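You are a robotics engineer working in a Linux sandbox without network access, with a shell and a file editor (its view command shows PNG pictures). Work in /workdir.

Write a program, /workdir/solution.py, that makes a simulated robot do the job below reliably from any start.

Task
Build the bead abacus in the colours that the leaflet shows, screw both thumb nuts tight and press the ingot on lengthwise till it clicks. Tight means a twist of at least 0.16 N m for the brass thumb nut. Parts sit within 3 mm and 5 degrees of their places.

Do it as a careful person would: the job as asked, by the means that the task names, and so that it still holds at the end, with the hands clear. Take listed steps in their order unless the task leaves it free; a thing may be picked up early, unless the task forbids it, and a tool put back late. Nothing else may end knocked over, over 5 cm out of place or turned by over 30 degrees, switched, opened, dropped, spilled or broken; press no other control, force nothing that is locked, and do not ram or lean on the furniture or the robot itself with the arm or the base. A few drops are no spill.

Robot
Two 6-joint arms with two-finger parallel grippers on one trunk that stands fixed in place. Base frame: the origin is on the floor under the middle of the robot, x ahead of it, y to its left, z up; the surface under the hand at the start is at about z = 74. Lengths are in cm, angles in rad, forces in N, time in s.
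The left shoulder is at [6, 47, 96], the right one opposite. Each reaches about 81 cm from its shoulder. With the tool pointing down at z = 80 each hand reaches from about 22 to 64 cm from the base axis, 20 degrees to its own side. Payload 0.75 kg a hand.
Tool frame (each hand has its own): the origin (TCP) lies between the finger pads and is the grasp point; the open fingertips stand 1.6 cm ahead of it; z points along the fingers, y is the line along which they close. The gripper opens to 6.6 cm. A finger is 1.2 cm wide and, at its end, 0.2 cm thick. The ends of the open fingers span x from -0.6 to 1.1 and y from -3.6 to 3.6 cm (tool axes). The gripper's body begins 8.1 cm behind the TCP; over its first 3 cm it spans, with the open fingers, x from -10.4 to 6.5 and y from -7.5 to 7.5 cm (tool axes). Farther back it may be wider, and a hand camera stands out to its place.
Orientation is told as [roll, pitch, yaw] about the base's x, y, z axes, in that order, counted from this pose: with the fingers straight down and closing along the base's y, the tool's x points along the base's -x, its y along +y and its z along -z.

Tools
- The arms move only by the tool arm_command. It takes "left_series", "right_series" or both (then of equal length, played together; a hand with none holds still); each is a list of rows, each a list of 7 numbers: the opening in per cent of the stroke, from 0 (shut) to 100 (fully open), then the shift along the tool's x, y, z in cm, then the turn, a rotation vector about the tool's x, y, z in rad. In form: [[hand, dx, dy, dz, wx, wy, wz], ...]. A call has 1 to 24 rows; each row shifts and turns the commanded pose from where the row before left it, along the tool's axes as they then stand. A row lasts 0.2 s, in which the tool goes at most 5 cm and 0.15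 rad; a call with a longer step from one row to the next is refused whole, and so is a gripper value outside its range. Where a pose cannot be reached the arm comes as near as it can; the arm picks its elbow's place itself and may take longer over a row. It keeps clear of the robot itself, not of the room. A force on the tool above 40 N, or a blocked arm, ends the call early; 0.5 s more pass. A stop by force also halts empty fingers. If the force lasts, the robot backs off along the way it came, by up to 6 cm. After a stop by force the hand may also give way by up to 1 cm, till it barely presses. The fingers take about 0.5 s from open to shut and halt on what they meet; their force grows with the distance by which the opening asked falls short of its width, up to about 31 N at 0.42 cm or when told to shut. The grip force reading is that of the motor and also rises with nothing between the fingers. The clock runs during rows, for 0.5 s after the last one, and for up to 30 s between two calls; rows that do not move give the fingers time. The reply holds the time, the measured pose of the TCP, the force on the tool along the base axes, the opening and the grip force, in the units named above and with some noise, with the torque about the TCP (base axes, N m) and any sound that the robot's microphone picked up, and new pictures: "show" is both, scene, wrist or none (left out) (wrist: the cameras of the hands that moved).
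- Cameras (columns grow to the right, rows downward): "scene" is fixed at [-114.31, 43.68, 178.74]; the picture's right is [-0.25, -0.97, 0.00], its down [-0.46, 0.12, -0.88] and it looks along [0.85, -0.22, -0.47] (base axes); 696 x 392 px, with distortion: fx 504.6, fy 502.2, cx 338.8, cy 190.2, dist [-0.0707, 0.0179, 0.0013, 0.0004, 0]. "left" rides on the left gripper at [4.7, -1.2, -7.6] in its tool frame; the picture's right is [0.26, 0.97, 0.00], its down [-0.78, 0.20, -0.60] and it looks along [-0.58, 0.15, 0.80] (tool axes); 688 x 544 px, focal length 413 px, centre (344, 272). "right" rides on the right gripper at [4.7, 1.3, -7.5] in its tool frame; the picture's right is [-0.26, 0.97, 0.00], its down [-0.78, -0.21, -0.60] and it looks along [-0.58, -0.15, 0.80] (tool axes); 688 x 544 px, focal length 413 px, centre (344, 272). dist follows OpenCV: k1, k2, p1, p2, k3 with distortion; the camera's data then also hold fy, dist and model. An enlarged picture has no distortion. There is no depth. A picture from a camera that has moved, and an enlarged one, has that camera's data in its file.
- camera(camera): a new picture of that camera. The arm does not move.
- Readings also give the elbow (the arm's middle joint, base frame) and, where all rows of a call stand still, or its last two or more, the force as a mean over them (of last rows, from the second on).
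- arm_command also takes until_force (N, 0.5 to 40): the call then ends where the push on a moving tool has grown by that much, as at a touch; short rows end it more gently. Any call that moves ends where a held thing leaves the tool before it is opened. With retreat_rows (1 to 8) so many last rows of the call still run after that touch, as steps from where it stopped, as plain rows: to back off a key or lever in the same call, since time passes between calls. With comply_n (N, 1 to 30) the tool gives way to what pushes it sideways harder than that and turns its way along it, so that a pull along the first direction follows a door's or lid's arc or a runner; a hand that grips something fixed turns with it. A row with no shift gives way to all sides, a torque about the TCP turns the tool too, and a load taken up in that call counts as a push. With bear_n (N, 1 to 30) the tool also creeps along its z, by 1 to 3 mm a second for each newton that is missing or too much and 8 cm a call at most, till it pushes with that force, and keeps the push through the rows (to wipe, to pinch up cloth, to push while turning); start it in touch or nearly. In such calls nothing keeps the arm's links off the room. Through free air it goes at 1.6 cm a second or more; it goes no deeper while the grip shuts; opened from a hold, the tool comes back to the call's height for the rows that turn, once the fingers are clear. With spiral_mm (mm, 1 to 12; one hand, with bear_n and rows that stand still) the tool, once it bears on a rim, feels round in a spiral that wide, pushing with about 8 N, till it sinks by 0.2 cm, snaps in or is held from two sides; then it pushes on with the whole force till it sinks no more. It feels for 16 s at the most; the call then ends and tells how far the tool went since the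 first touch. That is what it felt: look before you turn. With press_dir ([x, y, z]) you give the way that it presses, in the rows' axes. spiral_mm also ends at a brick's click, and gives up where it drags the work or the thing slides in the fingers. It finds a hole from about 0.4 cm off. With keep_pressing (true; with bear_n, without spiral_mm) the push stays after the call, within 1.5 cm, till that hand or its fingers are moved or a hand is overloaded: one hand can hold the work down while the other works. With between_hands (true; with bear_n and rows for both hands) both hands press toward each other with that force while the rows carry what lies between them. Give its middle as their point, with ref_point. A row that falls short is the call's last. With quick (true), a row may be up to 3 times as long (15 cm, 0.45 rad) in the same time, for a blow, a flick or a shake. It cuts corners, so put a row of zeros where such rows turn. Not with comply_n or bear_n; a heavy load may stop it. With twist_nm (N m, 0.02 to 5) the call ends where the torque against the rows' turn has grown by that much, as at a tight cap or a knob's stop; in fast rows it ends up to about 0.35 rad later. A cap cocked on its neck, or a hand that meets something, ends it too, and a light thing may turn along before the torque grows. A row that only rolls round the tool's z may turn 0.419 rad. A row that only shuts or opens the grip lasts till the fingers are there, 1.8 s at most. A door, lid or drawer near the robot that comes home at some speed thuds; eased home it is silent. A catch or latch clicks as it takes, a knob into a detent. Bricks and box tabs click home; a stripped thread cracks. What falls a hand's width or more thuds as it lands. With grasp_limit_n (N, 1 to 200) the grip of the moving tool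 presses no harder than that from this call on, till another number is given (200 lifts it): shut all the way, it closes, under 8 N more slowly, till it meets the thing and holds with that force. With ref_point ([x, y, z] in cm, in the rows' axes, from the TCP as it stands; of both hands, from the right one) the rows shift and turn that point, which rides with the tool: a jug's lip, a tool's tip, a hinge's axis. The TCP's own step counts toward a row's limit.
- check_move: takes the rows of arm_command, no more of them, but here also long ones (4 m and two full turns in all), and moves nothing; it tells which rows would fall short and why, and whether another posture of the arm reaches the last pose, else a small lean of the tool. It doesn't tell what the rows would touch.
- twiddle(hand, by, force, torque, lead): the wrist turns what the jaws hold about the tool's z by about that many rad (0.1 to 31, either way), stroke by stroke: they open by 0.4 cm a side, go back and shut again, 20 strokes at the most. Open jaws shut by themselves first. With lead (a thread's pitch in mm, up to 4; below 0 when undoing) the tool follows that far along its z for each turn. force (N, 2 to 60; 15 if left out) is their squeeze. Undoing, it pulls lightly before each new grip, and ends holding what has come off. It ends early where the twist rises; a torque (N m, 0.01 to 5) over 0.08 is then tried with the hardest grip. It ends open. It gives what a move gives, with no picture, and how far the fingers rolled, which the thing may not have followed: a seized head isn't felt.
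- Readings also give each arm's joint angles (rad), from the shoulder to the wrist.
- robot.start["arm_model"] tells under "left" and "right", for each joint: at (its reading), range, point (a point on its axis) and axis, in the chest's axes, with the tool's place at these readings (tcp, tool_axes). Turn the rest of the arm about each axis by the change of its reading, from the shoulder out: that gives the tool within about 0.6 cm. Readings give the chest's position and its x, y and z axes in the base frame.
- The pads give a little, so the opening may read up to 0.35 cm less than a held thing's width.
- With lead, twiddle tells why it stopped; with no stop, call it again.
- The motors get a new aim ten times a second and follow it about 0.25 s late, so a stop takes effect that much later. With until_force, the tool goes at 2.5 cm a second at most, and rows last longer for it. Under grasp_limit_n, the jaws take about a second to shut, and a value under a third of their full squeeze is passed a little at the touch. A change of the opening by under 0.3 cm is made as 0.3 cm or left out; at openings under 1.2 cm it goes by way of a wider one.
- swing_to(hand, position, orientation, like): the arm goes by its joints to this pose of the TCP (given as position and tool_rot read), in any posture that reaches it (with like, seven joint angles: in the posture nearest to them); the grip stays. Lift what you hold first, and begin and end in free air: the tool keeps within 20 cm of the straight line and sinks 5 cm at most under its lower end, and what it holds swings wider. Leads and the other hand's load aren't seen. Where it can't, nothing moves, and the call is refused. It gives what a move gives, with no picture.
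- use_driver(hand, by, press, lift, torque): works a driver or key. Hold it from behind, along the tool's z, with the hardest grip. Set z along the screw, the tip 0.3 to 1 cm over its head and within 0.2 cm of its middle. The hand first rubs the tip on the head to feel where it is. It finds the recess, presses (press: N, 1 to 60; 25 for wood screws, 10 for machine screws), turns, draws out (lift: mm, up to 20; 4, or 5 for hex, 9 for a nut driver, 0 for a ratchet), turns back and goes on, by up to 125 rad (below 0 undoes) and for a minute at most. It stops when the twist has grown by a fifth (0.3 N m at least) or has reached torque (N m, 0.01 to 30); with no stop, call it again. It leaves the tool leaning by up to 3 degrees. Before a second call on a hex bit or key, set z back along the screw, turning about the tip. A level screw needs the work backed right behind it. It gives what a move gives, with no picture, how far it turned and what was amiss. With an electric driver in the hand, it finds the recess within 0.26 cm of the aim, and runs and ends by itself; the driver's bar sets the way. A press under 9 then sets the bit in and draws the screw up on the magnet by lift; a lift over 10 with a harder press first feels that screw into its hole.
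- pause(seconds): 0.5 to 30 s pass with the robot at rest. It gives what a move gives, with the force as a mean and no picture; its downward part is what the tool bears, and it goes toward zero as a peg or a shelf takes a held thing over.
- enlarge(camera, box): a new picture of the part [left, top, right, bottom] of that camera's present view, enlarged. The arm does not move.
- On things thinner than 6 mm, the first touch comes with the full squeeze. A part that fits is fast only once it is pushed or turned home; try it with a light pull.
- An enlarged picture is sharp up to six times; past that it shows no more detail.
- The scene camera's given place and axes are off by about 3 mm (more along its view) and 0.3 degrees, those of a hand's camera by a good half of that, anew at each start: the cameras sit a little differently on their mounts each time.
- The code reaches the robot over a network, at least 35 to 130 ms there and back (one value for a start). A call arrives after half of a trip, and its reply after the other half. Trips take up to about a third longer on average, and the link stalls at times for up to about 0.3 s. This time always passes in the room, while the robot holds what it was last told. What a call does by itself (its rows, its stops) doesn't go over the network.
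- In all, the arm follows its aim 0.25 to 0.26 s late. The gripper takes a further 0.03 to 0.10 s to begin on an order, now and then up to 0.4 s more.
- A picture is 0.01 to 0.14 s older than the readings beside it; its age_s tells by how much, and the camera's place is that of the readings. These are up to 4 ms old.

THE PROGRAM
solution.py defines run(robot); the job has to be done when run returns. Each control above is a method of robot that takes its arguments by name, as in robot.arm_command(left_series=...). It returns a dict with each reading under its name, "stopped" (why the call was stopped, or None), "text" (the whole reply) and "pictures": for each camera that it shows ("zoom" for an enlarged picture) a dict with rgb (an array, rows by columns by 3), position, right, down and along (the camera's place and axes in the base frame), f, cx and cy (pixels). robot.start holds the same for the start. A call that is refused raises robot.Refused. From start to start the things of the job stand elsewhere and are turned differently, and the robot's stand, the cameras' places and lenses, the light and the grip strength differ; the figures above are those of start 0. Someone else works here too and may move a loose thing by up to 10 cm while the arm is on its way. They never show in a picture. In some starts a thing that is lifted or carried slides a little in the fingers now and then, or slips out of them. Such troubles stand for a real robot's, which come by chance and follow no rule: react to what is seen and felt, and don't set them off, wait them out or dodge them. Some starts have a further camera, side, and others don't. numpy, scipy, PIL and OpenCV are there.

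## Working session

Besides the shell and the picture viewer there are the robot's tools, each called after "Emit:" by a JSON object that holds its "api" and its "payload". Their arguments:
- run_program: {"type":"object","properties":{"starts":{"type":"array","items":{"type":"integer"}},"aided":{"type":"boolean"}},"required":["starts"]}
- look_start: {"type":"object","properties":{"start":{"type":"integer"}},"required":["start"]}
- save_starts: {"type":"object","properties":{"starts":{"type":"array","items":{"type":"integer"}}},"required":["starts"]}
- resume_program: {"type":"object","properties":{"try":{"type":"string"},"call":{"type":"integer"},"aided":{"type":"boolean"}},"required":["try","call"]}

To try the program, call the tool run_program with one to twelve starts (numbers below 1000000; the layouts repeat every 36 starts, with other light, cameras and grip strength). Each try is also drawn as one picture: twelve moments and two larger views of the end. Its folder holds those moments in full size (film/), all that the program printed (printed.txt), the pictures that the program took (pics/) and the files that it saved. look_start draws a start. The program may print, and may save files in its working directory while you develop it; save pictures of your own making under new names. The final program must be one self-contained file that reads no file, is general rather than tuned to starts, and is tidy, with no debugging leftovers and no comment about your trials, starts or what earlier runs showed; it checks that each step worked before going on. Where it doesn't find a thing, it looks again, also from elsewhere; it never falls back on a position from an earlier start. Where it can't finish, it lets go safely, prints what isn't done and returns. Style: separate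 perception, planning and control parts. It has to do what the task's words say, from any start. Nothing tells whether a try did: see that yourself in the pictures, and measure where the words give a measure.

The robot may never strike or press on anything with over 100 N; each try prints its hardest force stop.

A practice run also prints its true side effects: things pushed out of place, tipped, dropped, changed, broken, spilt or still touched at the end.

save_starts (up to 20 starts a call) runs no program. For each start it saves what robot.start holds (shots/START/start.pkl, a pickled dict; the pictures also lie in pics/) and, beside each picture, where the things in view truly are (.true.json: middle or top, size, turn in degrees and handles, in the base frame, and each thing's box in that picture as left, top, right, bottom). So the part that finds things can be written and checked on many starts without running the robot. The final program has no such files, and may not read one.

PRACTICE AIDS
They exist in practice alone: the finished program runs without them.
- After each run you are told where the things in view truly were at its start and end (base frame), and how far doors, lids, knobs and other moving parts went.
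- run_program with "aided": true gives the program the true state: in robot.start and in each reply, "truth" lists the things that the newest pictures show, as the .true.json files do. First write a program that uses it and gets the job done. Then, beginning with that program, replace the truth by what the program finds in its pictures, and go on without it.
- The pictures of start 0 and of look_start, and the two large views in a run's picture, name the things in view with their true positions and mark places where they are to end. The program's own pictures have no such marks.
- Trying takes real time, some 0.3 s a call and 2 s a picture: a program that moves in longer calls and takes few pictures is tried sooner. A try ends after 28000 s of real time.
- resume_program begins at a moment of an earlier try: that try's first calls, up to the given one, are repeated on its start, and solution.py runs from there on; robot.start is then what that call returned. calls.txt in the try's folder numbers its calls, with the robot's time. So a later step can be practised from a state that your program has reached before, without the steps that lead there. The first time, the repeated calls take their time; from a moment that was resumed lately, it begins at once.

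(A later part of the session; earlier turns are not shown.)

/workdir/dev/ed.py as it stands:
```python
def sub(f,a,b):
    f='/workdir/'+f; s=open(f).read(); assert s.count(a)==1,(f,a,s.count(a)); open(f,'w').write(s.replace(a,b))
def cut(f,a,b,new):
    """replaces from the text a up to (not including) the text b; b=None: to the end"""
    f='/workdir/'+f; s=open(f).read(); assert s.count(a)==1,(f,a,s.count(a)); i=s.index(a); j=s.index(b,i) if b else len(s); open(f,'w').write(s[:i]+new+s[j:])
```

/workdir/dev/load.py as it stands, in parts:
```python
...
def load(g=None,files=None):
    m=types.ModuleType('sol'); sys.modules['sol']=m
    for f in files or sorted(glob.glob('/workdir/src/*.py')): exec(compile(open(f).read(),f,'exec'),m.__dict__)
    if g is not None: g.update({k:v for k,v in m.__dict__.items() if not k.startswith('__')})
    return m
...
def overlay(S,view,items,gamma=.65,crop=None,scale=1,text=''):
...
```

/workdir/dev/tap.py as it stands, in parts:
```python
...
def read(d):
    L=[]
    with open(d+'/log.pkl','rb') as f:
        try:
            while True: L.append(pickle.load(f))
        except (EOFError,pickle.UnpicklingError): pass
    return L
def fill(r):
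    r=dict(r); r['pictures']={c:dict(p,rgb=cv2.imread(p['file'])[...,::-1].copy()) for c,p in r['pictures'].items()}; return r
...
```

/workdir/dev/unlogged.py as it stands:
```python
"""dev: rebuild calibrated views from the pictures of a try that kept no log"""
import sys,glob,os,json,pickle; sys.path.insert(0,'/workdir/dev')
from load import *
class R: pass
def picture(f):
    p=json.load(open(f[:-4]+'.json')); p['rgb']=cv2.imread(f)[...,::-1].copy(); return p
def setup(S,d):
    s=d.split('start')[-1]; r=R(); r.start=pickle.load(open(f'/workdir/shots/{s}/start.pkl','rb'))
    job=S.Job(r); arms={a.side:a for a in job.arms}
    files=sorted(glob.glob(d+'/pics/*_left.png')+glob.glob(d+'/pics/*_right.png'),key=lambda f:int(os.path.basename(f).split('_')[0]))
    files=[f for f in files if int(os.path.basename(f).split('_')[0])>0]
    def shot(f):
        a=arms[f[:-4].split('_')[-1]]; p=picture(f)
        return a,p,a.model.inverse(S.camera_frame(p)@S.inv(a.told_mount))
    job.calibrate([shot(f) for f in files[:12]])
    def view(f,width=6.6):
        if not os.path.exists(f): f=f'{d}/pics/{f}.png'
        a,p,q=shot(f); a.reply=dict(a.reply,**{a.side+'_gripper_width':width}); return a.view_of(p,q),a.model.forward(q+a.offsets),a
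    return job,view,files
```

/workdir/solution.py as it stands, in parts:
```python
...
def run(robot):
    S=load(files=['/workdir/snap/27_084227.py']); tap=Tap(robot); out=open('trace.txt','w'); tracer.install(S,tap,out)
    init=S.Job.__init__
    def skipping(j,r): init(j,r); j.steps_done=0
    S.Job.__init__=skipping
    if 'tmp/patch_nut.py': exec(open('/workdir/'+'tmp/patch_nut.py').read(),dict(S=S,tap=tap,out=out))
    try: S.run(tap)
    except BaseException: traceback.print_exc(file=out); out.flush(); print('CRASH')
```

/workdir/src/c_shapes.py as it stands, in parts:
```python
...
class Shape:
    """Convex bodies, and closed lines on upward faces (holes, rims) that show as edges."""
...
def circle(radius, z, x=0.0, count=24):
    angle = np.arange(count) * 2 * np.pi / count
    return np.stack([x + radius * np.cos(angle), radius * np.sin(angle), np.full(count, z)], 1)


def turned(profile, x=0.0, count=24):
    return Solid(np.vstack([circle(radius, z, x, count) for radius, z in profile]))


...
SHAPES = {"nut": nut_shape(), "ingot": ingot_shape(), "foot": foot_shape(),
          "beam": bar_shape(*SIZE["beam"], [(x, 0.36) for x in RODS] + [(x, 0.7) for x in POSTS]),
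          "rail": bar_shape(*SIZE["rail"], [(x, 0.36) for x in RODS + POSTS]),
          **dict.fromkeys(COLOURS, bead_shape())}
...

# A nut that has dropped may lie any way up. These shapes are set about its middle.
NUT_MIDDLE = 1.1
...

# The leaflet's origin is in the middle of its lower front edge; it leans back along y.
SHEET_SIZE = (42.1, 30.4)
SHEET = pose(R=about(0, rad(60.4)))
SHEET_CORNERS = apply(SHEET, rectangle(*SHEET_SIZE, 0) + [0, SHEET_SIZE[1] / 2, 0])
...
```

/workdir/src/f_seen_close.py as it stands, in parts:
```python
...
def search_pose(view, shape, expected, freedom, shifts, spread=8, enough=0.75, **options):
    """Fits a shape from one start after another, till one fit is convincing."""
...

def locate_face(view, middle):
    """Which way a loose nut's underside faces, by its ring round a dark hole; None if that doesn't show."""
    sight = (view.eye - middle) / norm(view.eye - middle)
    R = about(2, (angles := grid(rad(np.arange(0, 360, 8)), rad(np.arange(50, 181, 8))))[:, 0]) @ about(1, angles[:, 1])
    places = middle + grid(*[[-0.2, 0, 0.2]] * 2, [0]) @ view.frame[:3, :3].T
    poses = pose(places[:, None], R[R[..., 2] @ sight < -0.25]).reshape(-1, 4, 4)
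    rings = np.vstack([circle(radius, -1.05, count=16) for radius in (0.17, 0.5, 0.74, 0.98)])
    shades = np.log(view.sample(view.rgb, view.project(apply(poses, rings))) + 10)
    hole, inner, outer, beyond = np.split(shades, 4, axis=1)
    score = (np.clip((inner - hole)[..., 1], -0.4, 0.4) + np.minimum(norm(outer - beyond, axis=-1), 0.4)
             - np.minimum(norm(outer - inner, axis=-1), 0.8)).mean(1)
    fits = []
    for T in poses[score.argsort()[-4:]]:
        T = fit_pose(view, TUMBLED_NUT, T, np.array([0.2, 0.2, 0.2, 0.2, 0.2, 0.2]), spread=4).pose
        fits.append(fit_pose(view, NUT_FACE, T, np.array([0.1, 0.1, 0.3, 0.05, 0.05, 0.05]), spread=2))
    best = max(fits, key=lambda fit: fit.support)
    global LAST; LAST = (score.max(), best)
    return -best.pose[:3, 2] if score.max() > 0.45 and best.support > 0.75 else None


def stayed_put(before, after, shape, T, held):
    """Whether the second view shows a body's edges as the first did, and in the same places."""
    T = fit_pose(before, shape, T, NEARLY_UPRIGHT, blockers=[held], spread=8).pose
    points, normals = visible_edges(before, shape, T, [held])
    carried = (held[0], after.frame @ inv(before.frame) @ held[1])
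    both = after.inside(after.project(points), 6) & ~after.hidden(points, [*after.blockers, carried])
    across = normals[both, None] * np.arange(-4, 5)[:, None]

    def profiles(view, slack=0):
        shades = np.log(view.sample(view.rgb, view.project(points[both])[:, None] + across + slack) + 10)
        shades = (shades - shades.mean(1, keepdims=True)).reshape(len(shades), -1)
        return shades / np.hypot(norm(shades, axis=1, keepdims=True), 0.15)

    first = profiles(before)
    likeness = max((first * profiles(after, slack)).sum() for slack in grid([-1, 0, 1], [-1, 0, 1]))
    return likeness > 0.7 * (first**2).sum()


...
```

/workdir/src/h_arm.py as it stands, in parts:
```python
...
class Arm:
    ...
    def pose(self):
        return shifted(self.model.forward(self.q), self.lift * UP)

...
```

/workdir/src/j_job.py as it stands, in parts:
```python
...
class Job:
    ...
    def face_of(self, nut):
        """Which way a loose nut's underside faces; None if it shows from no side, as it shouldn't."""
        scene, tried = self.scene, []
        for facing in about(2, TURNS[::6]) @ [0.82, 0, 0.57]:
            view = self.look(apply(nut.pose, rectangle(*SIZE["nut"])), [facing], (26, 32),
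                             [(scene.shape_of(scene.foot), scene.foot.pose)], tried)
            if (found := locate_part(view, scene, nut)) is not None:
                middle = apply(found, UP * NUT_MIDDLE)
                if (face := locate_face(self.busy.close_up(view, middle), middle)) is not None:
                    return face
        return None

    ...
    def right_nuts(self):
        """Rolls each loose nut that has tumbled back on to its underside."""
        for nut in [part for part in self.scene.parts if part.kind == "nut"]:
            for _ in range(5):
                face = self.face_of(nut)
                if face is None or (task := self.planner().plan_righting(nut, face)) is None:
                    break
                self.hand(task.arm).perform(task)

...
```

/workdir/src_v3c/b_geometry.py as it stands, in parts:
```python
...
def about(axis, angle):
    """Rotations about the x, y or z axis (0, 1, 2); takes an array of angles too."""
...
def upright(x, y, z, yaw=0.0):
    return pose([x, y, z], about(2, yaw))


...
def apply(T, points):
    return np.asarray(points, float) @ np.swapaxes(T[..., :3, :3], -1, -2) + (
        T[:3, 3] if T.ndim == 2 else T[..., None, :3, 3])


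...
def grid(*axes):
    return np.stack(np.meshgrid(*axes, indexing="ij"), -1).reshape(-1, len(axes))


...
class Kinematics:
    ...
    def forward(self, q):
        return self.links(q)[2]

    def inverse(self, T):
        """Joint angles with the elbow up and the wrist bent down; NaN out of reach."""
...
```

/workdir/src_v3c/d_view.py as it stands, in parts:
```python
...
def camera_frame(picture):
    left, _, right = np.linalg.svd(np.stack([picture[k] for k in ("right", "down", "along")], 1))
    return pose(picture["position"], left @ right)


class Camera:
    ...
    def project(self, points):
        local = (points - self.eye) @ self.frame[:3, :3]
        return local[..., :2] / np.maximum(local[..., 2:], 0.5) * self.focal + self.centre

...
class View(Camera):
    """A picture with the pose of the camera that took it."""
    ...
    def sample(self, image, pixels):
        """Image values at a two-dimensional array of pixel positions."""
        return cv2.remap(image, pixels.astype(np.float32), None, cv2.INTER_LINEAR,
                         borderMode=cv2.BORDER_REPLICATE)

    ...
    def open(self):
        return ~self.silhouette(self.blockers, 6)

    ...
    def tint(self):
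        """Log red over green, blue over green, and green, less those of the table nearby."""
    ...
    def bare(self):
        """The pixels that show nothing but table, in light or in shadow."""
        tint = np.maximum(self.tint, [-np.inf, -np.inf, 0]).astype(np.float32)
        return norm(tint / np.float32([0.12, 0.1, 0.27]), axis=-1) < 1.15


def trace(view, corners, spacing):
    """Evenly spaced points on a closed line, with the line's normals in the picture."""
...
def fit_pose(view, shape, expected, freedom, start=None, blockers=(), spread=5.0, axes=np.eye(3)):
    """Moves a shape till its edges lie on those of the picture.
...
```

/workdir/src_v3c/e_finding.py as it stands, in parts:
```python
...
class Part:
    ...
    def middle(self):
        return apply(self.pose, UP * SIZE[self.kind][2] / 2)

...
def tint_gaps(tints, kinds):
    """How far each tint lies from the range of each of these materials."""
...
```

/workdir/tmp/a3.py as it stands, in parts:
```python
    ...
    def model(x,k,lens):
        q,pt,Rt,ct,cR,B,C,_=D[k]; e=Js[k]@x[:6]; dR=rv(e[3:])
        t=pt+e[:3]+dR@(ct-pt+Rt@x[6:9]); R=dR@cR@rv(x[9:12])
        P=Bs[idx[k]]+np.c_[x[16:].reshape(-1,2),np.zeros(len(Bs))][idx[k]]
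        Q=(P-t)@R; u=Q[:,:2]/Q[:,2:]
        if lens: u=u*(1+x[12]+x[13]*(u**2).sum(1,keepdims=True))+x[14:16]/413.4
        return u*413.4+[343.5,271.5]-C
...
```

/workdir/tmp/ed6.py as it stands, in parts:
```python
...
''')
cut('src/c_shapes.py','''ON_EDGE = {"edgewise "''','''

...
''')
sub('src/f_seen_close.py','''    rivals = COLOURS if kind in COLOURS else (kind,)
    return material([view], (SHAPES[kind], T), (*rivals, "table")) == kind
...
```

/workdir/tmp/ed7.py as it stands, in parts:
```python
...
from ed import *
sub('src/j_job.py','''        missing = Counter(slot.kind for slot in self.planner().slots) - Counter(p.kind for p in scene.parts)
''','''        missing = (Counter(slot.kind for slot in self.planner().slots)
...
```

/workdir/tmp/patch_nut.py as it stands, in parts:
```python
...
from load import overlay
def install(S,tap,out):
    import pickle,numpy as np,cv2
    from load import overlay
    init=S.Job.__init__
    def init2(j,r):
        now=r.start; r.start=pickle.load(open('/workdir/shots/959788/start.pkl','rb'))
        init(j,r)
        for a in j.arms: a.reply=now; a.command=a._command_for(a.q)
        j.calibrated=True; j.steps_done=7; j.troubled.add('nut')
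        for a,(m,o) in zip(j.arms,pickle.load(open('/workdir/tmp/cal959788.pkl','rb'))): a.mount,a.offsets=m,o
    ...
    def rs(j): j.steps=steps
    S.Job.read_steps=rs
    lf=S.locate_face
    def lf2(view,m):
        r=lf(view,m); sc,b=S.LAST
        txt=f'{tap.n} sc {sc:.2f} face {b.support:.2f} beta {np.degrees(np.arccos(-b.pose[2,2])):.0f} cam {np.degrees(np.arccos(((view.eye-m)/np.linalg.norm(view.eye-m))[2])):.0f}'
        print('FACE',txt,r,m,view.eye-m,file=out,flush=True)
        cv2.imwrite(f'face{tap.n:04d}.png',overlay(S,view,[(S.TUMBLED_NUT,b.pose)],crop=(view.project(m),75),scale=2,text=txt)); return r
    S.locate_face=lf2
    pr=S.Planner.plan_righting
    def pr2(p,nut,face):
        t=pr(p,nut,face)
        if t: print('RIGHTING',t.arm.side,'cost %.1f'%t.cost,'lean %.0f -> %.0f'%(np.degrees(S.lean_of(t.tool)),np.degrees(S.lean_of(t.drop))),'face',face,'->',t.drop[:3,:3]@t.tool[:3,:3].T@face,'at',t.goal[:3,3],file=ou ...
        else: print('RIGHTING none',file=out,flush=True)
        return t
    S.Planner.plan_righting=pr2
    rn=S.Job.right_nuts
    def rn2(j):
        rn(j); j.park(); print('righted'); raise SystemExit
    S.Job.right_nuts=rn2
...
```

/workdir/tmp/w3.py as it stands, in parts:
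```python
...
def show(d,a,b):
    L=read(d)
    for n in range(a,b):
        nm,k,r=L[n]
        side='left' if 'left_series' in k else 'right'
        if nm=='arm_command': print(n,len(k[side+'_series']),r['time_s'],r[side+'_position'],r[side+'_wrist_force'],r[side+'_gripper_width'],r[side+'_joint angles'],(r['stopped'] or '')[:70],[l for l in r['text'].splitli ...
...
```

```bash
cd /workdir; d=$(ls -d runs/04[5-9]* | tail -1); echo $d; cut -c1-220 $d/trace.txt
```

```text
runs/045_start959788
  31 1062.5 SURVEY rounds 1 foot [28.7 0.0] 77 {'ingot': 1, 'nut': 2} mounted 17
  31 1062.5 SEEN 0 of 0 seated 0
  32 1071.0   travel [45 21 90] err [0.1 -0.1 0.2] 8.5s
  33 1071.0   part nut sup 0.97 n 33 x2 [-0.23 0.08 -0.00][-0.0 -0.0 -0.0] 
FACE 34 sc 0.33 face 0.29 beta 56 cam 41 None [34.42 18.79 75.1 ] [16.55  6.47 20.59]
  35 1074.9   travel [35 33 94] err [0.0 0.1 -0.0] 3.9s
  36 1074.9   part nut sup 0.93 n 27 x2 [0.01 -0.17 -0.00][-0.0 -0.0 0.0] 
FACE 37 sc 0.28 face 0.49 beta 32 cam 41 None [34.66 18.54 75.1 ] [-2.56 21.66 24.86]
  38 1079.0   travel [20 18 94] err [-0.2 0.1 -0.4] 4.1s
  39 1079.0   part nut sup 0.96 n 27 x3 [0.28 -0.01 0.00][-0.0 0.0 -0.0] 
FACE 40 sc 0.31 face 0.41 beta 59 cam 45 None [34.93 18.7  75.1 ] [-23.2   -0.4   23.24]
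  41 1083.4   travel [34 9 97] err [0.1 0.2 0.3] 4.4s
  42 1083.4   part nut sup 1.00 n 27 x2 [-0.00 0.22 -0.00][0.0 -0.0 -0.0] 
FACE 43 sc 0.34 face 0.53 beta 63 cam 30 None [34.64 18.93 75.1 ] [ -1.02 -16.48  28.84]
  44 1087.7   travel [30 45 104] err [-0.0 0.0 -0.1] 4.3s
  45 1091.9   travel [46 -32 87] err [-0.0 -0.0 0.1] 4.2s
  46 1091.9   part nut sup 0.91 n 33 x3 [-0.56 0.23 0.00][0.0 0.0 0.0] 
FACE 47 sc 0.45 face 0.76 beta 3 cam 55 None [ 31.63 -29.41  75.1 ] [21.33 -6.64 15.48]
  49 1099.8   travel [33 -15 94] err [-0.0 0.0 -0.1] 7.9s
  50 1099.8   part nut sup 1.00 n 27 x3 [0.05 -0.47 0.00][0.0 0.0 0.0] 
FACE 51 sc 0.69 face 0.81 beta 5 cam 45 [-0.02  0.08  1.  ] [ 32.24 -30.1   75.1 ] [ 0.37 23.29 23.42]
RIGHTING right cost 47.9 lean 50 -> 38 face [-0.02  0.08  1.  ] -> [ 0.89  0.46 -0.04] at [ 36. -30.  74.]
  51 1099.8 TASK right nut [32.2 -29.6] tilt 50 cost 47.9 to [36 -30]
  53 1110.5   travel [36 -33 80] err [-0.1 -0.1 -0.1] 10.7s
  54 1110.5   part nut sup 0.67 n 57 x14 [-0.39 0.50 0.00][0.0 -0.0 -0.0] 
  56 1114.0   settle in 1 [0.03 -0.03 0.04]
  56 1114.0   aim off 0.05 in 0 lean 50.1
  57 1115.2   grip w 2.18
  58 1115.2   held sup 0.53 n 53 x9 [0.83 -0.09 1.96] d[-0.31 -0.09 -0.00][-0.1 -0.7 0.2]
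  61 1124.3   travel [37 -29 80] err [-0.1 -0.0 -0.1] 6.5s
  66 1136.2   travel [47 -30 90] err [0.0 -0.0 -0.2] 4.6s
  67 1136.2   part nut sup 0.66 n 35 x14 [0.10 -0.02 -0.01][-0.0 0.0 -0.0] 
FACE 68 sc 0.58 face 0.84 beta 87 cam 41 [0.83 0.55 0.05] [ 36.1  -30.02  75.09] [17.42 -1.99 20.08]
RIGHTING right cost 19.6 lean 15 -> 50 face [0.83 0.55 0.05] -> [ 0.31  0.39 -0.87] at [ 42. -28.  74.]
  68 1136.2 TASK right nut [36.0 -30.0] tilt 15 cost 19.6 to [42 -28]
  70 1148.1   travel [34 -32 82] err [0.2 0.1 0.2] 11.9s
  71 1148.1   part nut sup 0.67 n 52 x14 [0.21 0.01 -0.00][0.0 -0.0 0.0] 
  73 1151.6   settle in 1 [0.06 -0.05 0.00]
  73 1151.6   aim off 0.08 in 0 lean 14.9
  74 1152.8   grip w 2.30
  75 1152.8   held sup 0.59 n 66 x9 [0.13 0.05 1.93] d[0.17 0.05 -0.38][0.1 -1.0 0.1]
  77 1159.8   travel [42 -27 80] err [-0.0 0.1 -0.0] 4.5s
  83 1170.9   travel [49 -29 92] err [-0.0 -0.0 -0.3] 3.5s
  84 1170.9   part nut sup 0.78 n 32 x9 [0.45 0.85 -0.00][-0.0 0.0 0.0] 
FACE 85 sc 0.30 face 0.56 beta 73 cam 23 None [ 42.45 -27.15  75.1 ] [10.18  0.46 24.47]
  86 1174.3   travel [39 -13 94] err [-0.1 0.0 0.0] 3.4s
  87 1174.3   part nut sup 0.96 n 28 x2 [0.62 0.58 -0.01][-0.0 0.0 0.0] 
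FACE 88 sc 0.29 face 0.42 beta 44 cam 44 None [ 42.62 -27.42  75.09] [-6.16 21.55 23.6 ]
  89 1177.6   travel [28 -32 95] err [0.1 0.2 0.1] 3.3s
  90 1177.6   part nut sup 0.96 n 26 x3 [0.71 0.81 0.01][-0.0 0.0 0.0] 
FACE 91 sc 0.32 face 0.33 beta 55 cam 42 None [ 42.71 -27.19  75.11] [-21.87  -3.85  24.89]
  92 1182.3   travel [46 -42 95] err [-0.0 -0.2 -0.1] 4.7s
  93 1182.3   part nut sup 1.00 n 26 x5 [0.59 1.01 0.00][-0.0 0.0 0.0] 
FACE 94 sc 0.44 face 0.43 beta 59 cam 42 None [ 42.59 -26.99  75.1 ] [  2.68 -22.47  24.7 ]
  95 1185.3   travel [30 -45 104] err [-0.0 -0.0 0.1] 3.0s
Traceback (most recent call last):
  File "solution.py", line 13, in run
    try: S.run(tap)
         ~~~~~^^^^^
  File "/workdir/snap/27_084227.py", line 2352, in run
    job.attempt()
    ~~~~~~~~~~~^^
  File "/workdir/dev/tracer.py", line 20, in g
    try: r=f(*a,**k)
           ~^^^^^^^^
  File "/workdir/snap/27_084227.py", line 2342, in attempt
    self.right_nuts()
    ~~~~~~~~~~~~~~~^^
  File "<string>", line 42, in rn2
SystemExit
```

```bash
cd /workdir && python3 - <<'E'
import cv2,glob,numpy as np
fs=sorted(glob.glob('runs/045_start959788/face*.png')); ims=[cv2.imread(f) for f in fs]
for n in (54,58,71,75):
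    f=glob.glob(f'runs/045_start959788/im{n-1:04d}_*.png')
    if f:
        im=cv2.imread(f[0])[40:340,190:490]; im=np.clip(255*(im/255.)**0.65,0,255).astype(np.uint8); cv2.putText(im,str(n),(3,14),0,.5,(255,255,255)); ims.append(im)
while len(ims)%5: ims.append(ims[0]*0)
cv2.imwrite('tmp/m1.png',np.vstack([np.hstack(ims[i:i+5]) for i in range(0,len(ims),5)]))
E
```

```text
(no output)
```

View /workdir/tmp/m1.png

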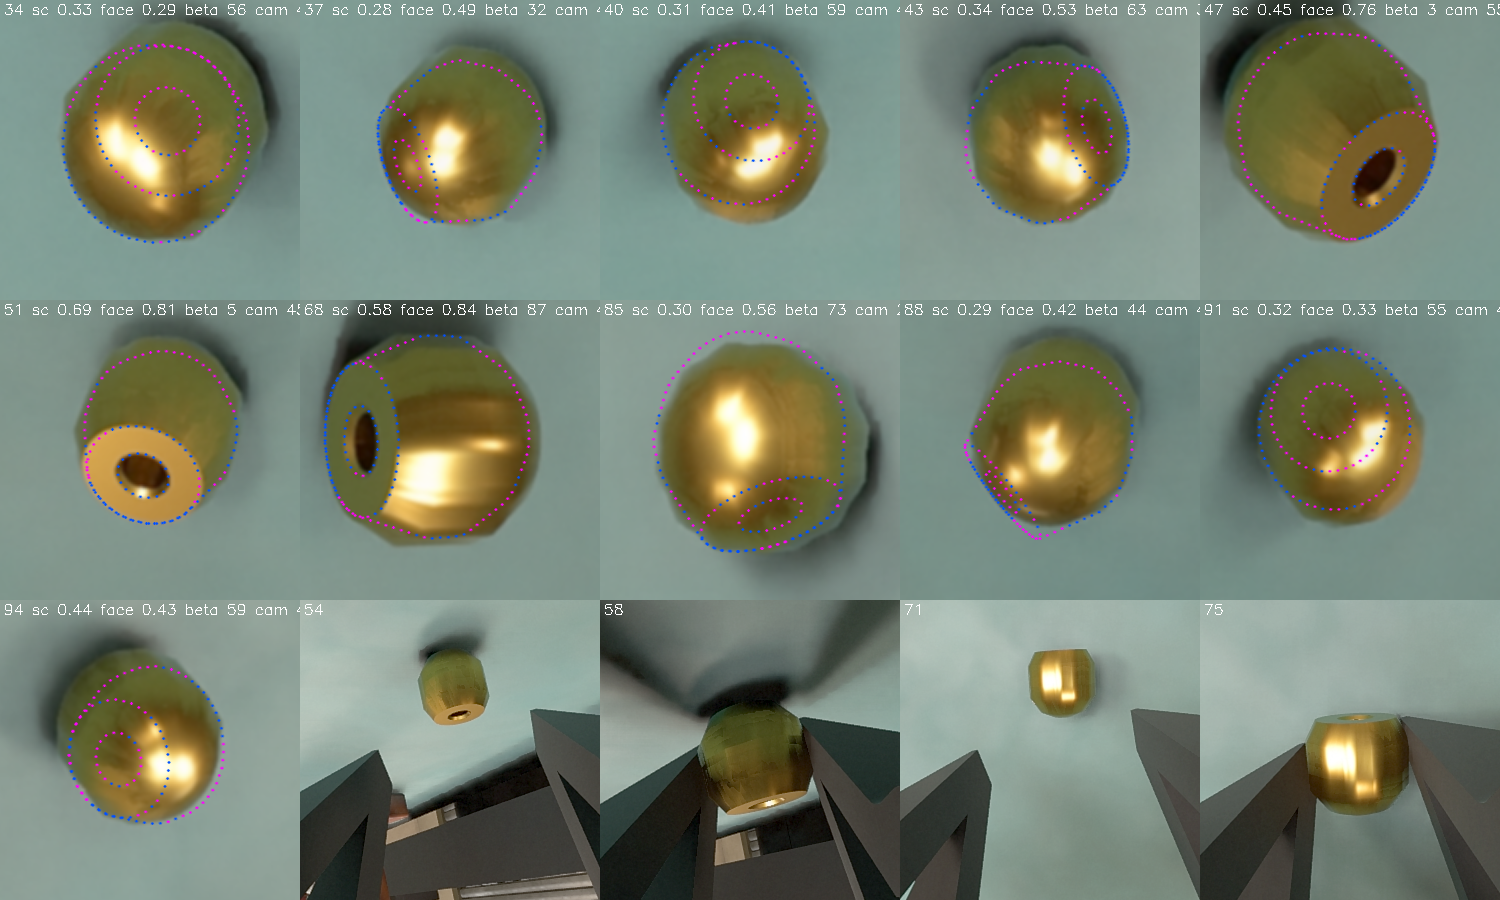

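```bash
cd /workdir && python3 - <<'E'
import sys; sys.path.insert(0,'dev')
from ed import *
cut('src/c_shapes.py','# A nut that has dropped','\n\n# The leaflet','''# A nut that has dropped may lie any way up. Its flat face and its body are set about its middle.
NUT_MIDDLE = 1.1
NUT_FACE = Shape([], [circle(radius, -NUT_MIDDLE) for radius in (0.86, 0.39)])
TUMBLED_NUT = Shape([turned([(0.86, -NUT_MIDDLE), (1.18, -0.3), (1.18, 0.3), (0.8, 0.9), (0.2, 1.15)])],
                    NUT_FACE.rims)
''')
cut('src/f_seen_close.py','def locate_face(','def stayed_put(','''def face_likeness(view, poses):
    """For each pose of a tumbled nut, how well its face shows: an even ring round a darker hole."""
    rings = np.vstack([circle(radius, -NUT_MIDDLE, count=16) for radius in (0.17, 0.5, 0.74, 0.98)])
    shades = np.log(view.sample(view.rgb, view.project(apply(poses, rings))) + 10)
    hole, inner, outer, beyond = np.split(shades, 4, axis=1)
    return (np.clip((inner - hole)[..., 1], -0.4, 0.4) + np.minimum(norm(outer - beyond, axis=-1), 0.4)
            - np.minimum(norm(outer - inner, axis=-1), 0.8)).mean(1)


def locate_face(view, middle):
    """Which way the flat face of a nut about this point looks; None if it doesn't show."""
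    heading, lean = grid(rad(np.arange(0, 360, 6)), rad(np.arange(54, 181, 6))).T
    R = about(2, heading) @ about(1, lean)
    facing = R[..., 2] @ (middle - view.eye) > 0.25 * norm(middle - view.eye)
    places = middle + grid([-0.15, 0, 0.15], [-0.15, 0, 0.15], [0]) @ view.frame[:3, :3].T
    poses = pose(places[:, None], R[facing]).reshape(-1, 4, 4)
    fits = []
    for T in poses[face_likeness(view, poses).argsort()[-5:]]:
        T = fit_pose(view, TUMBLED_NUT, T, np.full(6, 0.2), spread=4).pose
        fits.append(fit_pose(view, NUT_FACE, T, np.array([0.2, 0.2, 0.2, 0.05, 0.05, 0.05]), spread=2))
    scores = face_likeness(view, np.array([fit.pose for fit in fits])) + [fit.support for fit in fits]
    global LAST; LAST = (scores.max(), fits[scores.argmax()])
    return -fits[scores.argmax()].pose[:3, 2] if scores.max() > 1.1 else None


''')
sub('src/j_job.py','TURNS[::6]','TURNS[::4]')
sub('src/j_job.py','''"""Which way a loose nut's underside faces; None if it shows from no side, as it shouldn't."""''','''"""Which way a loose nut's flat face looks; None if it shows from no side, so the nut stands on it."""''')
sub('src/j_job.py','back on to its underside','back on to its flat face')
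E
cat > tmp/face2.py <<'E'
import sys,re,time; sys.path.insert(0,'/workdir/dev')
from unlogged import *
import tap as TP
S=load()
# zoomed views of the test run: centre from the trace
d='runs/045_start959788'; L=TP.read(d); ims=[]
for line in open(d+'/trace.txt'):
    if line.startswith('FACE'):
        n=int(line.split()[1]); arrs=re.findall(r'\[([^\]]*)\]',line); m,off=(np.array(a.split(),float) for a in arrs[-2:])
        e=L[n-1]; p=TP.fill(e[2])['pictures']['zoom']; F=S.camera_frame(p)
        # rebuild the calibrated frame
        r=R(); r.start=pickle.load(open('shots/959788/start.pkl','rb')); job=S.Job(r)
        for a,(mm,o) in zip(job.arms,pickle.load(open('tmp/cal959788.pkl','rb'))): a.mount,a.offsets=mm,o
        a=job.arms[e[1]['camera']=='right']; q=a.model.inverse(F@S.inv(a.told_mount)); T=a.model.forward(q+a.offsets)@a.mount
        T[:3,3]=m+off; v=S.View(p,T); t=time.time(); face=S.locate_face(v,m); sc,b=S.LAST
        txt=f'{n} {sc:.2f} sup {b.support:.2f} beta {np.degrees(np.arccos(-b.pose[2,2])):.0f}'; print(txt,face,round(time.time()-t,2))
        ims.append(overlay(S,v,[(S.TUMBLED_NUT,b.pose)],crop=(v.project(m),75),scale=2,text=txt))
d='runs/042_start959788'; job,view,files=setup(S,d)
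for n,(x,y),w in [('119',(338,115),3.7),('123',(345,190),2.2),('600',(337,128),3.7),('604',(345,215),2.2),('1319',(345,215),2.2),('1315',(337,128),3.7),('830',(337,128),3.7),('1093',(337,128),3.7),('1203',(337,128),3.7)]:
    v,T,a=view(n+'_right',w)
    ray=v.frame[:3,:3]@np.append((np.array([x,y])-v.centre)/v.focal,1); c=v.eye+ray*(75.1-v.eye[2])/ray[2]
    f=S.search_pose(v,S.SHAPES['nut'],S.upright(*c[:2],74),np.array([.5,.5,.06,0,0,0]),S.grid([-.6,0,.6],[-.6,0,.6],[0]))
    m=S.apply(f.pose,S.UP*1.1); face=S.locate_face(v,m); sc,b=S.LAST
    txt=f'{n} {sc:.2f} sup {b.support:.2f} beta {np.degrees(np.arccos(-b.pose[2,2])):.0f}'; print(txt,face)
    ims.append(overlay(S,v,[(S.TUMBLED_NUT,b.pose)],crop=(v.project(m),75),scale=2,text=txt))
cv2.imwrite('tmp/m1.png',np.vstack([np.hstack(ims[i:i+5]) for i in range(0,20,5)]))
E
python3 tmp/face2.py
```

```text
34 0.63 sup 0.30 beta 66 None 0.18
37 0.30 sup 0.28 beta 26 None 0.12
40 0.59 sup 0.36 beta 59 None 0.12
43 0.71 sup 0.44 beta 65 None 0.13
47 0.72 sup 0.31 beta 14 None 0.13
51 1.57 sup 0.81 beta 5 [-0.01  0.08  1.  ] 0.12
68 1.59 sup 0.90 beta 88 [0.84 0.54 0.03] 0.13
85 0.71 sup 0.39 beta 63 None 0.13
88 0.53 sup 0.28 beta 62 None 0.13
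91 0.51 sup 0.25 beta 61 None 0.13
94 0.70 sup 0.31 beta 49 None 0.13
119 0.39 sup 0.27 beta 39 None
123 0.54 sup 0.35 beta 60 None
600 1.63 sup 0.93 beta 5 [-0.08  0.03  1.  ]
604 1.69 sup 0.95 beta 4 [-0.06  0.03  1.  ]
1319 1.75 sup 0.97 beta 21 [0.3  0.2  0.93]
1315 1.72 sup 0.98 beta 19 [0.3  0.11 0.95]
830 1.39 sup 0.75 beta 5 [-0.09  0.04  1.  ]
1093 1.67 sup 0.93 beta 18 [0.24 0.18 0.95]
1203 1.70 sup 0.96 beta 18 [0.23 0.21 0.95]
```

```bash
cd /workdir && cat > tmp/face3.py <<'E'
"""upright nuts in other light: close looks and looks at mounted nuts from logged tries"""
import sys,re,time; sys.path.insert(0,'/workdir/dev')
from unlogged import *
import tap as TP
S=load(); out=[]; ims=[]
t0=time.time()
for d in sorted(glob.glob('runs/*/trace.txt'),reverse=True):
    d=os.path.dirname(d)
    if '959788' in d or not os.path.exists(d+'/log.pkl') or time.time()-t0>70: continue
    ns=[int(l.split()[0]) for l in open(d+'/trace.txt') if '  part nut sup' in l and 'NONE' not in l]
    if not ns: continue
    L=TP.read(d)
    for n in ns:
        try:
            e=L[n-1]; (c,p),=TP.fill(e[2])['pictures'].items()
        except Exception as x: continue
        v=S.View(p,S.camera_frame(p)); best=None
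        nut=(S.tint_gaps(v.tint.astype(float)[40:260,250:440],('nut','table')).argmin(-1)==0)&~v.bare[40:260,250:440]&(v.rgb[40:260,250:440,0]>v.rgb[40:260,250:440,2]*1.3)
        if nut.sum()<500: continue
        dt=cv2.distanceTransform(cv2.morphologyEx(np.uint8(nut),cv2.MORPH_CLOSE,np.ones((15,15))),cv2.DIST_L2,5); y,x=np.unravel_index(dt.argmax(),dt.shape)
        ray=v.frame[:3,:3]@np.append((np.array([x+250,y+40])-v.centre)/v.focal,1); c=v.eye+ray/np.linalg.norm(ray)*15.4
        f=S.search_pose(v,S.SHAPES['nut'],S.upright(*c[:2],c[2]-1.1),np.array([.5,.5,.5,0,0,0]),S.grid([-.3,0,.3],[-.3,0,.3],[0]))
        if f.support<.42: continue
        m=S.apply(f.pose,S.UP*1.1); face=S.locate_face(v,m); sc,b=S.LAST
        out.append(sc); ims.append(overlay(S,v,[(S.NUT_FACE,b.pose)],crop=(v.project(m),50),scale=2,text=f'{sc:.2f} {b.support:.2f}'))
out=np.array(out); print(len(out),np.sort(out)[::-1][:15],np.median(out))
ims=[ims[i] for i in out.argsort()[::-1][:8]]; cv2.imwrite('tmp/m2.png',np.hstack(ims))
E
timeout 200 python3 tmp/face3.py; python3 -c "
import cv2,numpy as np
a=cv2.imread('/workdir/tmp/m1.png'); b=cv2.imread('/workdir/tmp/m2.png'); b=cv2.resize(b,(a.shape[1],int(b.shape[0]*a.shape[1]/b.shape[1]))); cv2.imwrite('/workdir/tmp/m1.png',np.vstack([a,b]))"
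```

```text
232 [1.14 1.14 1.12 1.12 1.1  1.1  1.1  1.09 1.09 1.09 1.09 1.07 1.06 1.06 1.05] 0.8573796042265036
```

View /workdir/tmp/m1.png

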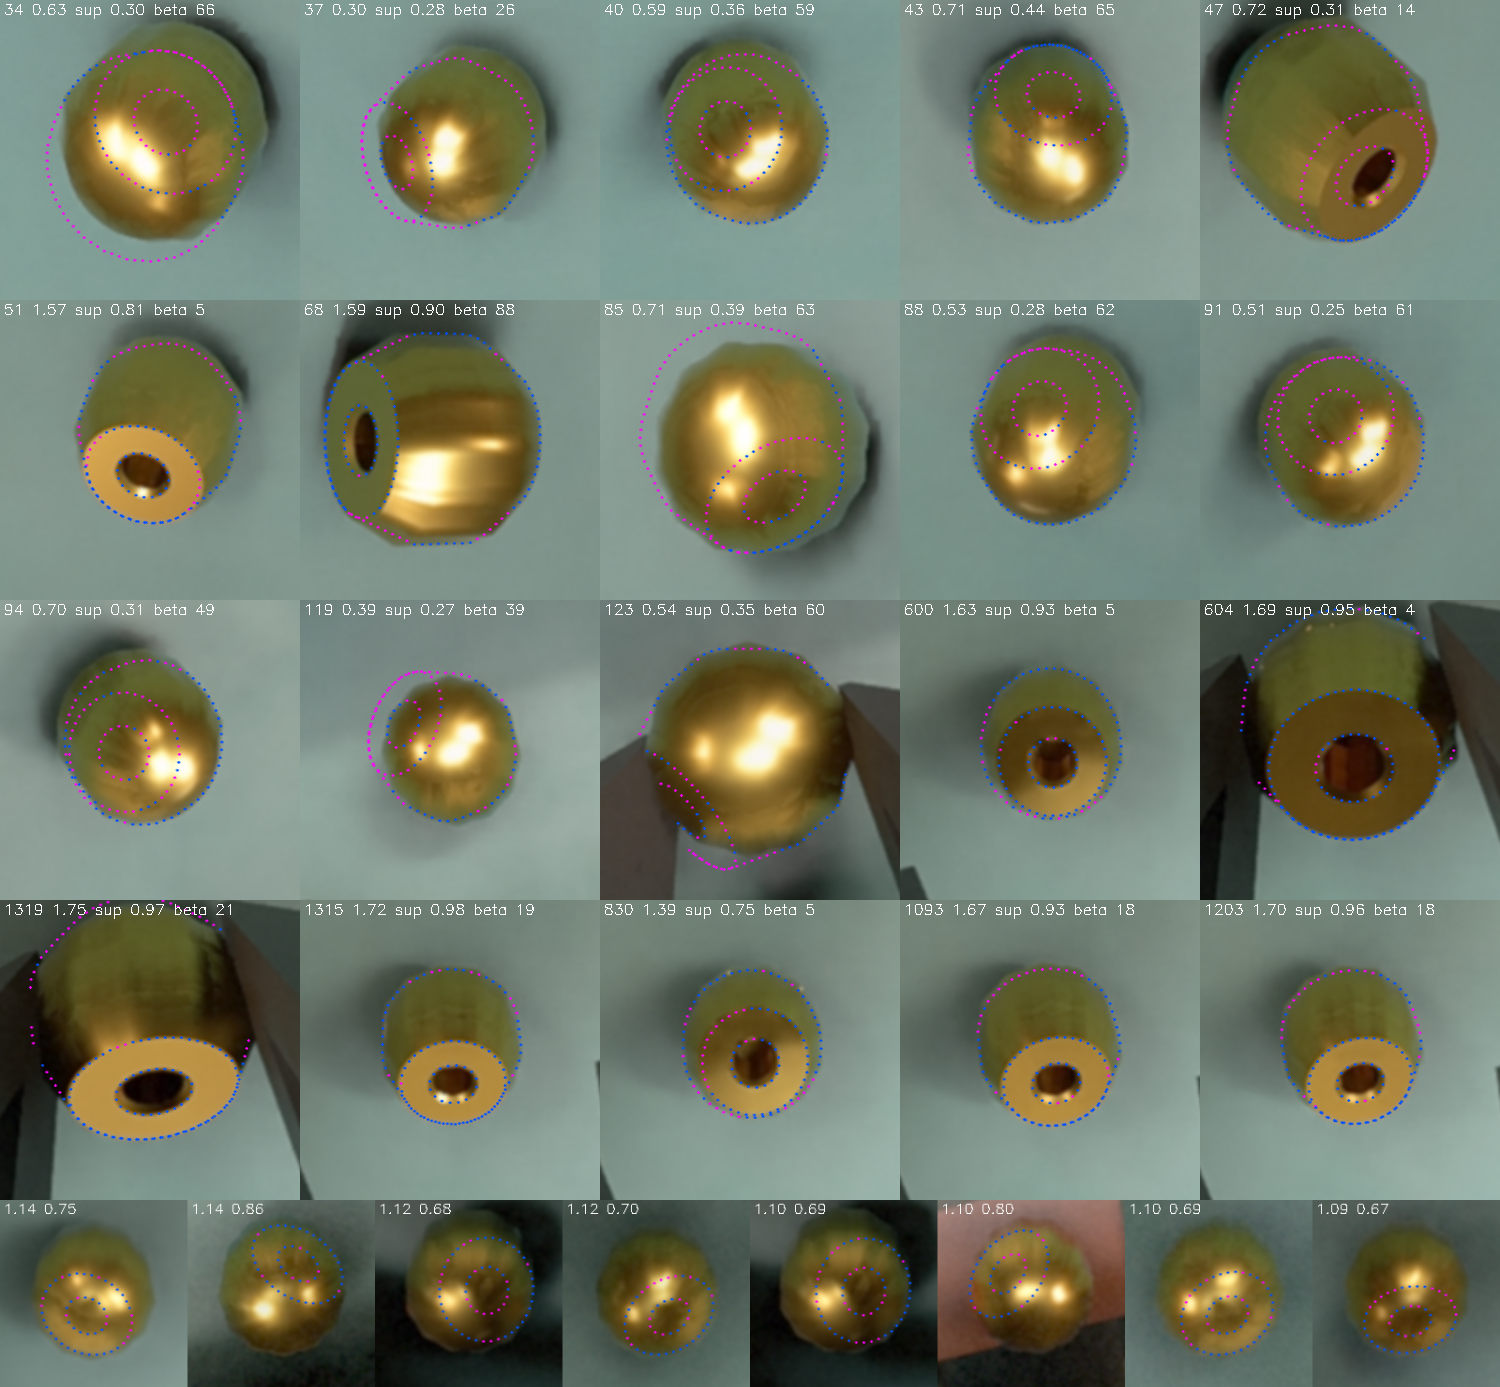

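```bash
cd /workdir && python3 - <<'E'
import sys; sys.path.insert(0,'dev')
from ed import *
cut('src/f_seen_close.py','    fits = []\n    for T in poses[face','    scores = face','''    fits = [fit_pose(view, NUT_FACE, T, np.full(6, 0.15), spread=spread)
            for T in poses[face_likeness(view, poses).argsort()[-6:]] for spread in (3, 6)]
''')
sub('src/f_seen_close.py','scores.max() > 1.1','scores.max() > 1.3')
sub('src/f_seen_close.py','grid([-0.15, 0, 0.15], [-0.15, 0, 0.15], [0])','grid(steps := np.linspace(-0.24, 0.24, 5), steps, [0])')
E
python3 tmp/face2.py; sed -i 's/>70/>35/' tmp/face3.py;  timeout 200 python3 tmp/face3.py
```

```text
34 0.64 sup 0.28 beta 54 None 0.26
37 0.52 sup 0.33 beta 28 None 0.15
40 0.62 sup 0.37 beta 50 None 0.16
43 0.70 sup 0.46 beta 70 None 0.16
47 1.49 sup 0.78 beta 4 [ 0.06 -0.01  1.  ] 0.15
51 1.56 sup 0.81 beta 5 [-0.01  0.09  1.  ] 0.15
68 1.56 sup 0.86 beta 88 [0.85 0.53 0.03] 0.16
85 0.87 sup 0.56 beta 73 None 0.16
88 0.69 sup 0.54 beta 56 None 0.15
91 0.55 sup 0.27 beta 57 None 0.16
94 0.88 sup 0.46 beta 67 None 0.16
119 0.77 sup 0.58 beta 49 None
123 0.68 sup 0.38 beta 56 None
600 1.52 sup 0.82 beta 12 [-0.2  -0.08  0.98]
604 1.43 sup 0.69 beta 9 [-0.15 -0.01  0.99]
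1319 1.46 sup 0.69 beta 17 [0.23 0.18 0.96]
1315 1.60 sup 0.87 beta 17 [0.27 0.11 0.96]
830 1.47 sup 0.82 beta 23 [-0.31 -0.23  0.92]
1093 1.61 sup 0.87 beta 17 [0.23 0.18 0.96]
1203 1.63 sup 0.88 beta 17 [0.21 0.21 0.95]
135 [1.2  1.15 1.12 1.11 1.11 1.09 1.09 1.09 1.09 1.08 1.07 1.07 1.07 1.07 1.07] 0.9303505467043982
```

```bash
cd /workdir && python3 - <<'E'
import sys; sys.path.insert(0,'dev')
from ed import *
cut('src/c_shapes.py','# A nut that has dropped','\n\n# The leaflet','''# A nut that has dropped may lie any way up; its flat face, set about its middle, tells how.
NUT_MIDDLE = 1.1
NUT_FACE = Shape([], [circle(radius, -NUT_MIDDLE) for radius in (0.86, 0.39)])
''')
sub('src/f_seen_close.py',"    global LAST; LAST = (scores.max(), fits[scores.argmax()])\n","")
sub('src/f_seen_close.py',"    places = middle + grid(steps := np.linspace(-0.24, 0.24, 5), steps, [0]) @","    places = middle + grid(*[np.linspace(-0.24, 0.24, 5)] * 2, [0]) @")
cut('tmp/patch_nut.py','        r=lf(view,m); sc,b','    S.locate_face=lf2',"        r=lf(view,m); print('FACE',tap.n,r,m,view.eye-m,file=out,flush=True); return r\n")
cut('tmp/patch_nut.py','    rn=S.Job.right_nuts','install(S,tap,out)\n' if False else '\ninstall(S,tap,out)','')
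E
python3 dev/build.py && python3 dev/lint.py; diff snap/final_v3c.py solution.py; cp solution.py snap/final_v4.py; tail -12 tmp/patch_nut.py; PATCH=tmp/patch_nut.py python3 dev/build.py dev
```

```text
final 2361 lines
unused def run
undefined set()
long lines []
261a262,265
> # A nut that has dropped may lie any way up; its flat face, set about its middle, tells how.
> NUT_MIDDLE = 1.1
> NUT_FACE = Shape([], [circle(radius, -NUT_MIDDLE) for radius in (0.86, 0.39)])
> 
886a891,912
> def face_likeness(view, poses):
>     """For each pose of a tumbled nut, how well its face shows: an even ring round a darker hole."""
>     rings = np.vstack([circle(radius, -NUT_MIDDLE, count=16) for radius in (0.17, 0.5, 0.74, 0.98)])
>     shades = np.log(view.sample(view.rgb, view.project(apply(poses, rings))) + 10)
>     hole, inner, outer, beyond = np.split(shades, 4, axis=1)
>     return (np.clip((inner - hole)[..., 1], -0.4, 0.4) + np.minimum(norm(outer - beyond, axis=-1), 0.4)
>             - np.minimum(norm(outer - inner, axis=-1), 0.8)).mean(1)
> 
> 
> def locate_face(view, middle):
>     """Which way the flat face of a nut about this point looks; None if it doesn't show."""
>     heading, lean = grid(rad(np.arange(0, 360, 6)), rad(np.arange(54, 181, 6))).T
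>     R = about(2, heading) @ about(1, lean)
>     facing = R[..., 2] @ (middle - view.eye) > 0.25 * norm(middle - view.eye)
>     places = middle + grid(*[np.linspace(-0.24, 0.24, 5)] * 2, [0]) @ view.frame[:3, :3].T
>     poses = pose(places[:, None], R[facing]).reshape(-1, 4, 4)
>     fits = [fit_pose(view, NUT_FACE, T, np.full(6, 0.15), spread=spread)
>             for T in poses[face_likeness(view, poses).argsort()[-6:]] for spread in (3, 6)]
>     scores = face_likeness(view, np.array([fit.pose for fit in fits])) + [fit.support for fit in fits]
>     return -fits[scores.argmax()].pose[:3, 2] if scores.max() > 1.3 else None
> 
> 
1079a1106
> ROLLING_TILTS = rad([-38, -28, -15, 0, 15, 28, 40, 50])     # of the hand, as it rolls a nut over
1183a1211,1216
> def pick_costs(arm, kind, tools, room):
>     """The cost of each tool pose for picking a part up or setting it down."""
>     way = [backed_off(tools, d) for d in (0, 1.5, 3.5, LOOK_BACK)] + [lifted(tools)]
>     return room.strain(arm.model, np.stack(way, -3), hand_balls(arm.sign, opening_for(kind)))
> 
> 
1185c1218
<     """For each hold the tool pose in which to pick a part up or set it down, and its cost."""
---
>     """For each hold the best tool pose in which to pick a part up or set it down, and its cost."""
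1187,1189c1220
<     way = [backed_off(tools, d) for d in (0, 1.5, 3.5, LOOK_BACK)] + [lifted(tools)]
<     balls = hand_balls(arm.sign, opening_for(part.kind))
<     return cheapest(tools, room.strain(arm.model, np.stack(way, -3), balls))
---
>     return cheapest(tools, pick_costs(arm, part.kind, tools, room))
1287a1319,1334
>     def plan_righting(self, nut, face):
>         """A carry that rolls a tumbled nut's face downward: the hand leans one way, then the other."""
>         held = pose([PAD_MIDDLE, 0, 1.25]) @ inv(pose(UP * NUT_MIDDLE, tool_axes(0, ROLLING_TILTS)))
>         room, tasks = Room(self.scene, without=nut), []
>         tools = tool_poses("nut", nut.pose, held)
>         faces = face @ tools[..., :3, :3]
>         rest = np.arccos(np.clip(-faces @ held[:, :3, 2].T, -1, 1))     # by pick, its turn, and drop
>         for arm in self.arms:
>             start = pick_costs(arm, "nut", tools, room) + 10 * faces[..., 1] ** 2
>             for goal in self.spots(nut, [arm], self.scene.foot.pose)[:8]:
>                 drops, end = picks(arm, Part("nut", goal), held, room)
>                 total = start[..., None] + end + 30 * np.maximum(rest, 0.15)
>                 hold, turn, drop = np.unravel_index(total.argmin(), total.shape)
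>                 tasks.append(Task(total.min(), arm, nut, tools[hold, turn], drop=drops[drop], goal=goal))
>         return cheapest_task(tasks)
> 
1544a1592,1598
>     def close_up(self, view, point, zoom=2.5):
>         """An enlarged view of what surrounds a point in the present one."""
>         size = view.size / zoom
>         corner = np.clip(view.project(point) - size / 2, 0, view.size - size)
>         box = [*corner.round().tolist(), *(corner + size).round().tolist()]
>         return View(self.robot.enlarge(camera=self.side, box=box)["pictures"]["zoom"], view.frame)
> 
2097a2152,2153
>         self.handled = None         # the kind of part that was taken last
>         self.troubled = set()       # the kinds with which there has been a setback
2205a2262,2273
>     def face_of(self, nut):
>         """Which way a loose nut's flat face looks; None if it shows from no side, so the nut stands on it."""
>         scene, tried = self.scene, []
>         for facing in about(2, TURNS[::4]) @ [0.82, 0, 0.57]:
>             view = self.look(apply(nut.pose, rectangle(*SIZE["nut"])), [facing], (26, 32),
>                              [(scene.shape_of(scene.foot), scene.foot.pose)], tried)
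>             if (found := locate_part(view, scene, nut)) is not None:
>                 middle = apply(found, UP * NUT_MIDDLE)
>                 if (face := locate_face(self.busy.close_up(view, middle), middle)) is not None:
>                     return face
>         return None
> 
2223a2292,2300
>     def right_nuts(self):
>         """Rolls each loose nut that has tumbled back on to its flat face."""
>         for nut in [part for part in self.scene.parts if part.kind == "nut"]:
>             for _ in range(5):
>                 face = self.face_of(nut)
>                 if face is None or (task := self.planner().plan_righting(nut, face)) is None:
>                     break
>                 self.hand(task.arm).perform(task)
> 
2230a2308
>             self.handled = task.part.kind
2255a2334
>         self.troubled.add(self.handled)
2261a2341,2342
>             if step[0].kind == "nut" and "nut" in self.troubled:
>                 self.right_nuts()
    def lf2(view,m):
        r=lf(view,m); print('FACE',tap.n,r,m,view.eye-m,file=out,flush=True); return r
    S.locate_face=lf2
    pr=S.Planner.plan_righting
    def pr2(p,nut,face):
        t=pr(p,nut,face)
        if t: print('RIGHTING',t.arm.side,'cost %.1f'%t.cost,'lean %.0f -> %.0f'%(np.degrees(S.lean_of(t.tool)),np.degrees(S.lean_of(t.drop))),'face',face,'->',t.drop[:3,:3]@t.tool[:3,:3].T@face,'at',t.goal[:3,3],file=out,flush=True)
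        else: print('RIGHTING none',file=out,flush=True)
        return t
    S.Planner.plan_righting=pr2

install(S,tap,out)
/workdir/snap/27_090804.py
```

Emit:
{"api": "resume_program", "payload": {"try": "042_start959788", "call": 626}}

```text
start 959788: the program ran to its end; ended at 1723 s after 429 calls; force stops 0; side effects: none; picture: runs/046_start959788/film.png
truly, at the start (base frame, cm): abacus foot middle [35.9, 0.9, 82.7], turned -89.0 degrees; abacus bead middle [26.8, 11.5, 74.8], turned 178.0 degrees; abacus bead middle [52.8, 23.9, 74.8], turned -111.0 degrees; abacus bead middle [50.8, -15.0, 74.8], turned 87.0 degrees; abacus bead middle [23.0, -3.1, 74.8], turned -94.0 degrees; abacus bead middle [29.4, -20.1, 74.8], turned -146.0 degrees; abacus bead middle [21.7, 35.0, 74.8], turned -121.0 degrees; abacus bead middle [34.1, 29.0, 74.8], turned 80.0 degrees; abacus bead middle [28.4, 22.9, 74.8], turned -16.0 degrees; abacus bead middle [27.6, -14.2, 74.8], turned 139.0 degrees; abacus bead middle [24.2, -25.4, 74.8], turned -170.0 degrees; abacus bead middle [37.0, -22.2, 74.8], turned -65.0 degrees; abacus bead middle [48.1, 32.9, 74.8], turned -73.0 degrees; abacus bead middle [24.7, 5.8, 74.8], turned 110.0 degrees; abacus bead middle [48.4, 17.4, 74.8], turned 32.0 degrees; abacus beam middle [51.3, 2.7, 74.6], turned -81.0 degrees
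truly, at the end (base frame, cm): abacus foot middle [28.5, -0.1, 82.7], turned -102.0 degrees; abacus bead middle [29.4, 4.2, 82.0], turned -106.0 degrees; abacus bead middle [28.4, -0.2, 77.2], turned -30.0 degrees; abacus bead middle [29.3, 4.2, 77.2], turned -101.0 degrees; abacus bead middle [27.5, -4.5, 78.8], turned 122.0 degrees; abacus bead middle [27.6, -4.5, 77.2], turned -153.0 degrees; abacus bead middle [29.3, 4.2, 78.8], turned -175.0 degrees; abacus bead middle [28.5, -0.2, 82.0], turned -13.0 degrees; abacus bead middle [28.4, -0.1, 80.4], turned 28.0 degrees; abacus bead middle [29.4, 4.2, 80.4], turned -29.0 degrees; abacus bead middle [27.5, -4.5, 82.0], turned 144.0 degrees; abacus bead middle [27.5, -4.5, 80.4], turned 99.0 degrees; abacus bead middle [28.4, -0.1, 78.8], turned 12.0 degrees; abacus bead middle [28.4, -0.2, 86.6], turned -97.0 degrees; abacus bead middle [27.6, -4.4, 86.6], turned 174.0 degrees; abacus bead middle [29.3, 4.1, 86.6], turned 10.0 degrees
Setback: a part slipped out of the right hand
A nut is tight at 0.210 N m after 6.14 turns.
A nut is tight at 0.210 N m after 6.16 turns.
The ingot has clicked.
The abacus is built.
```

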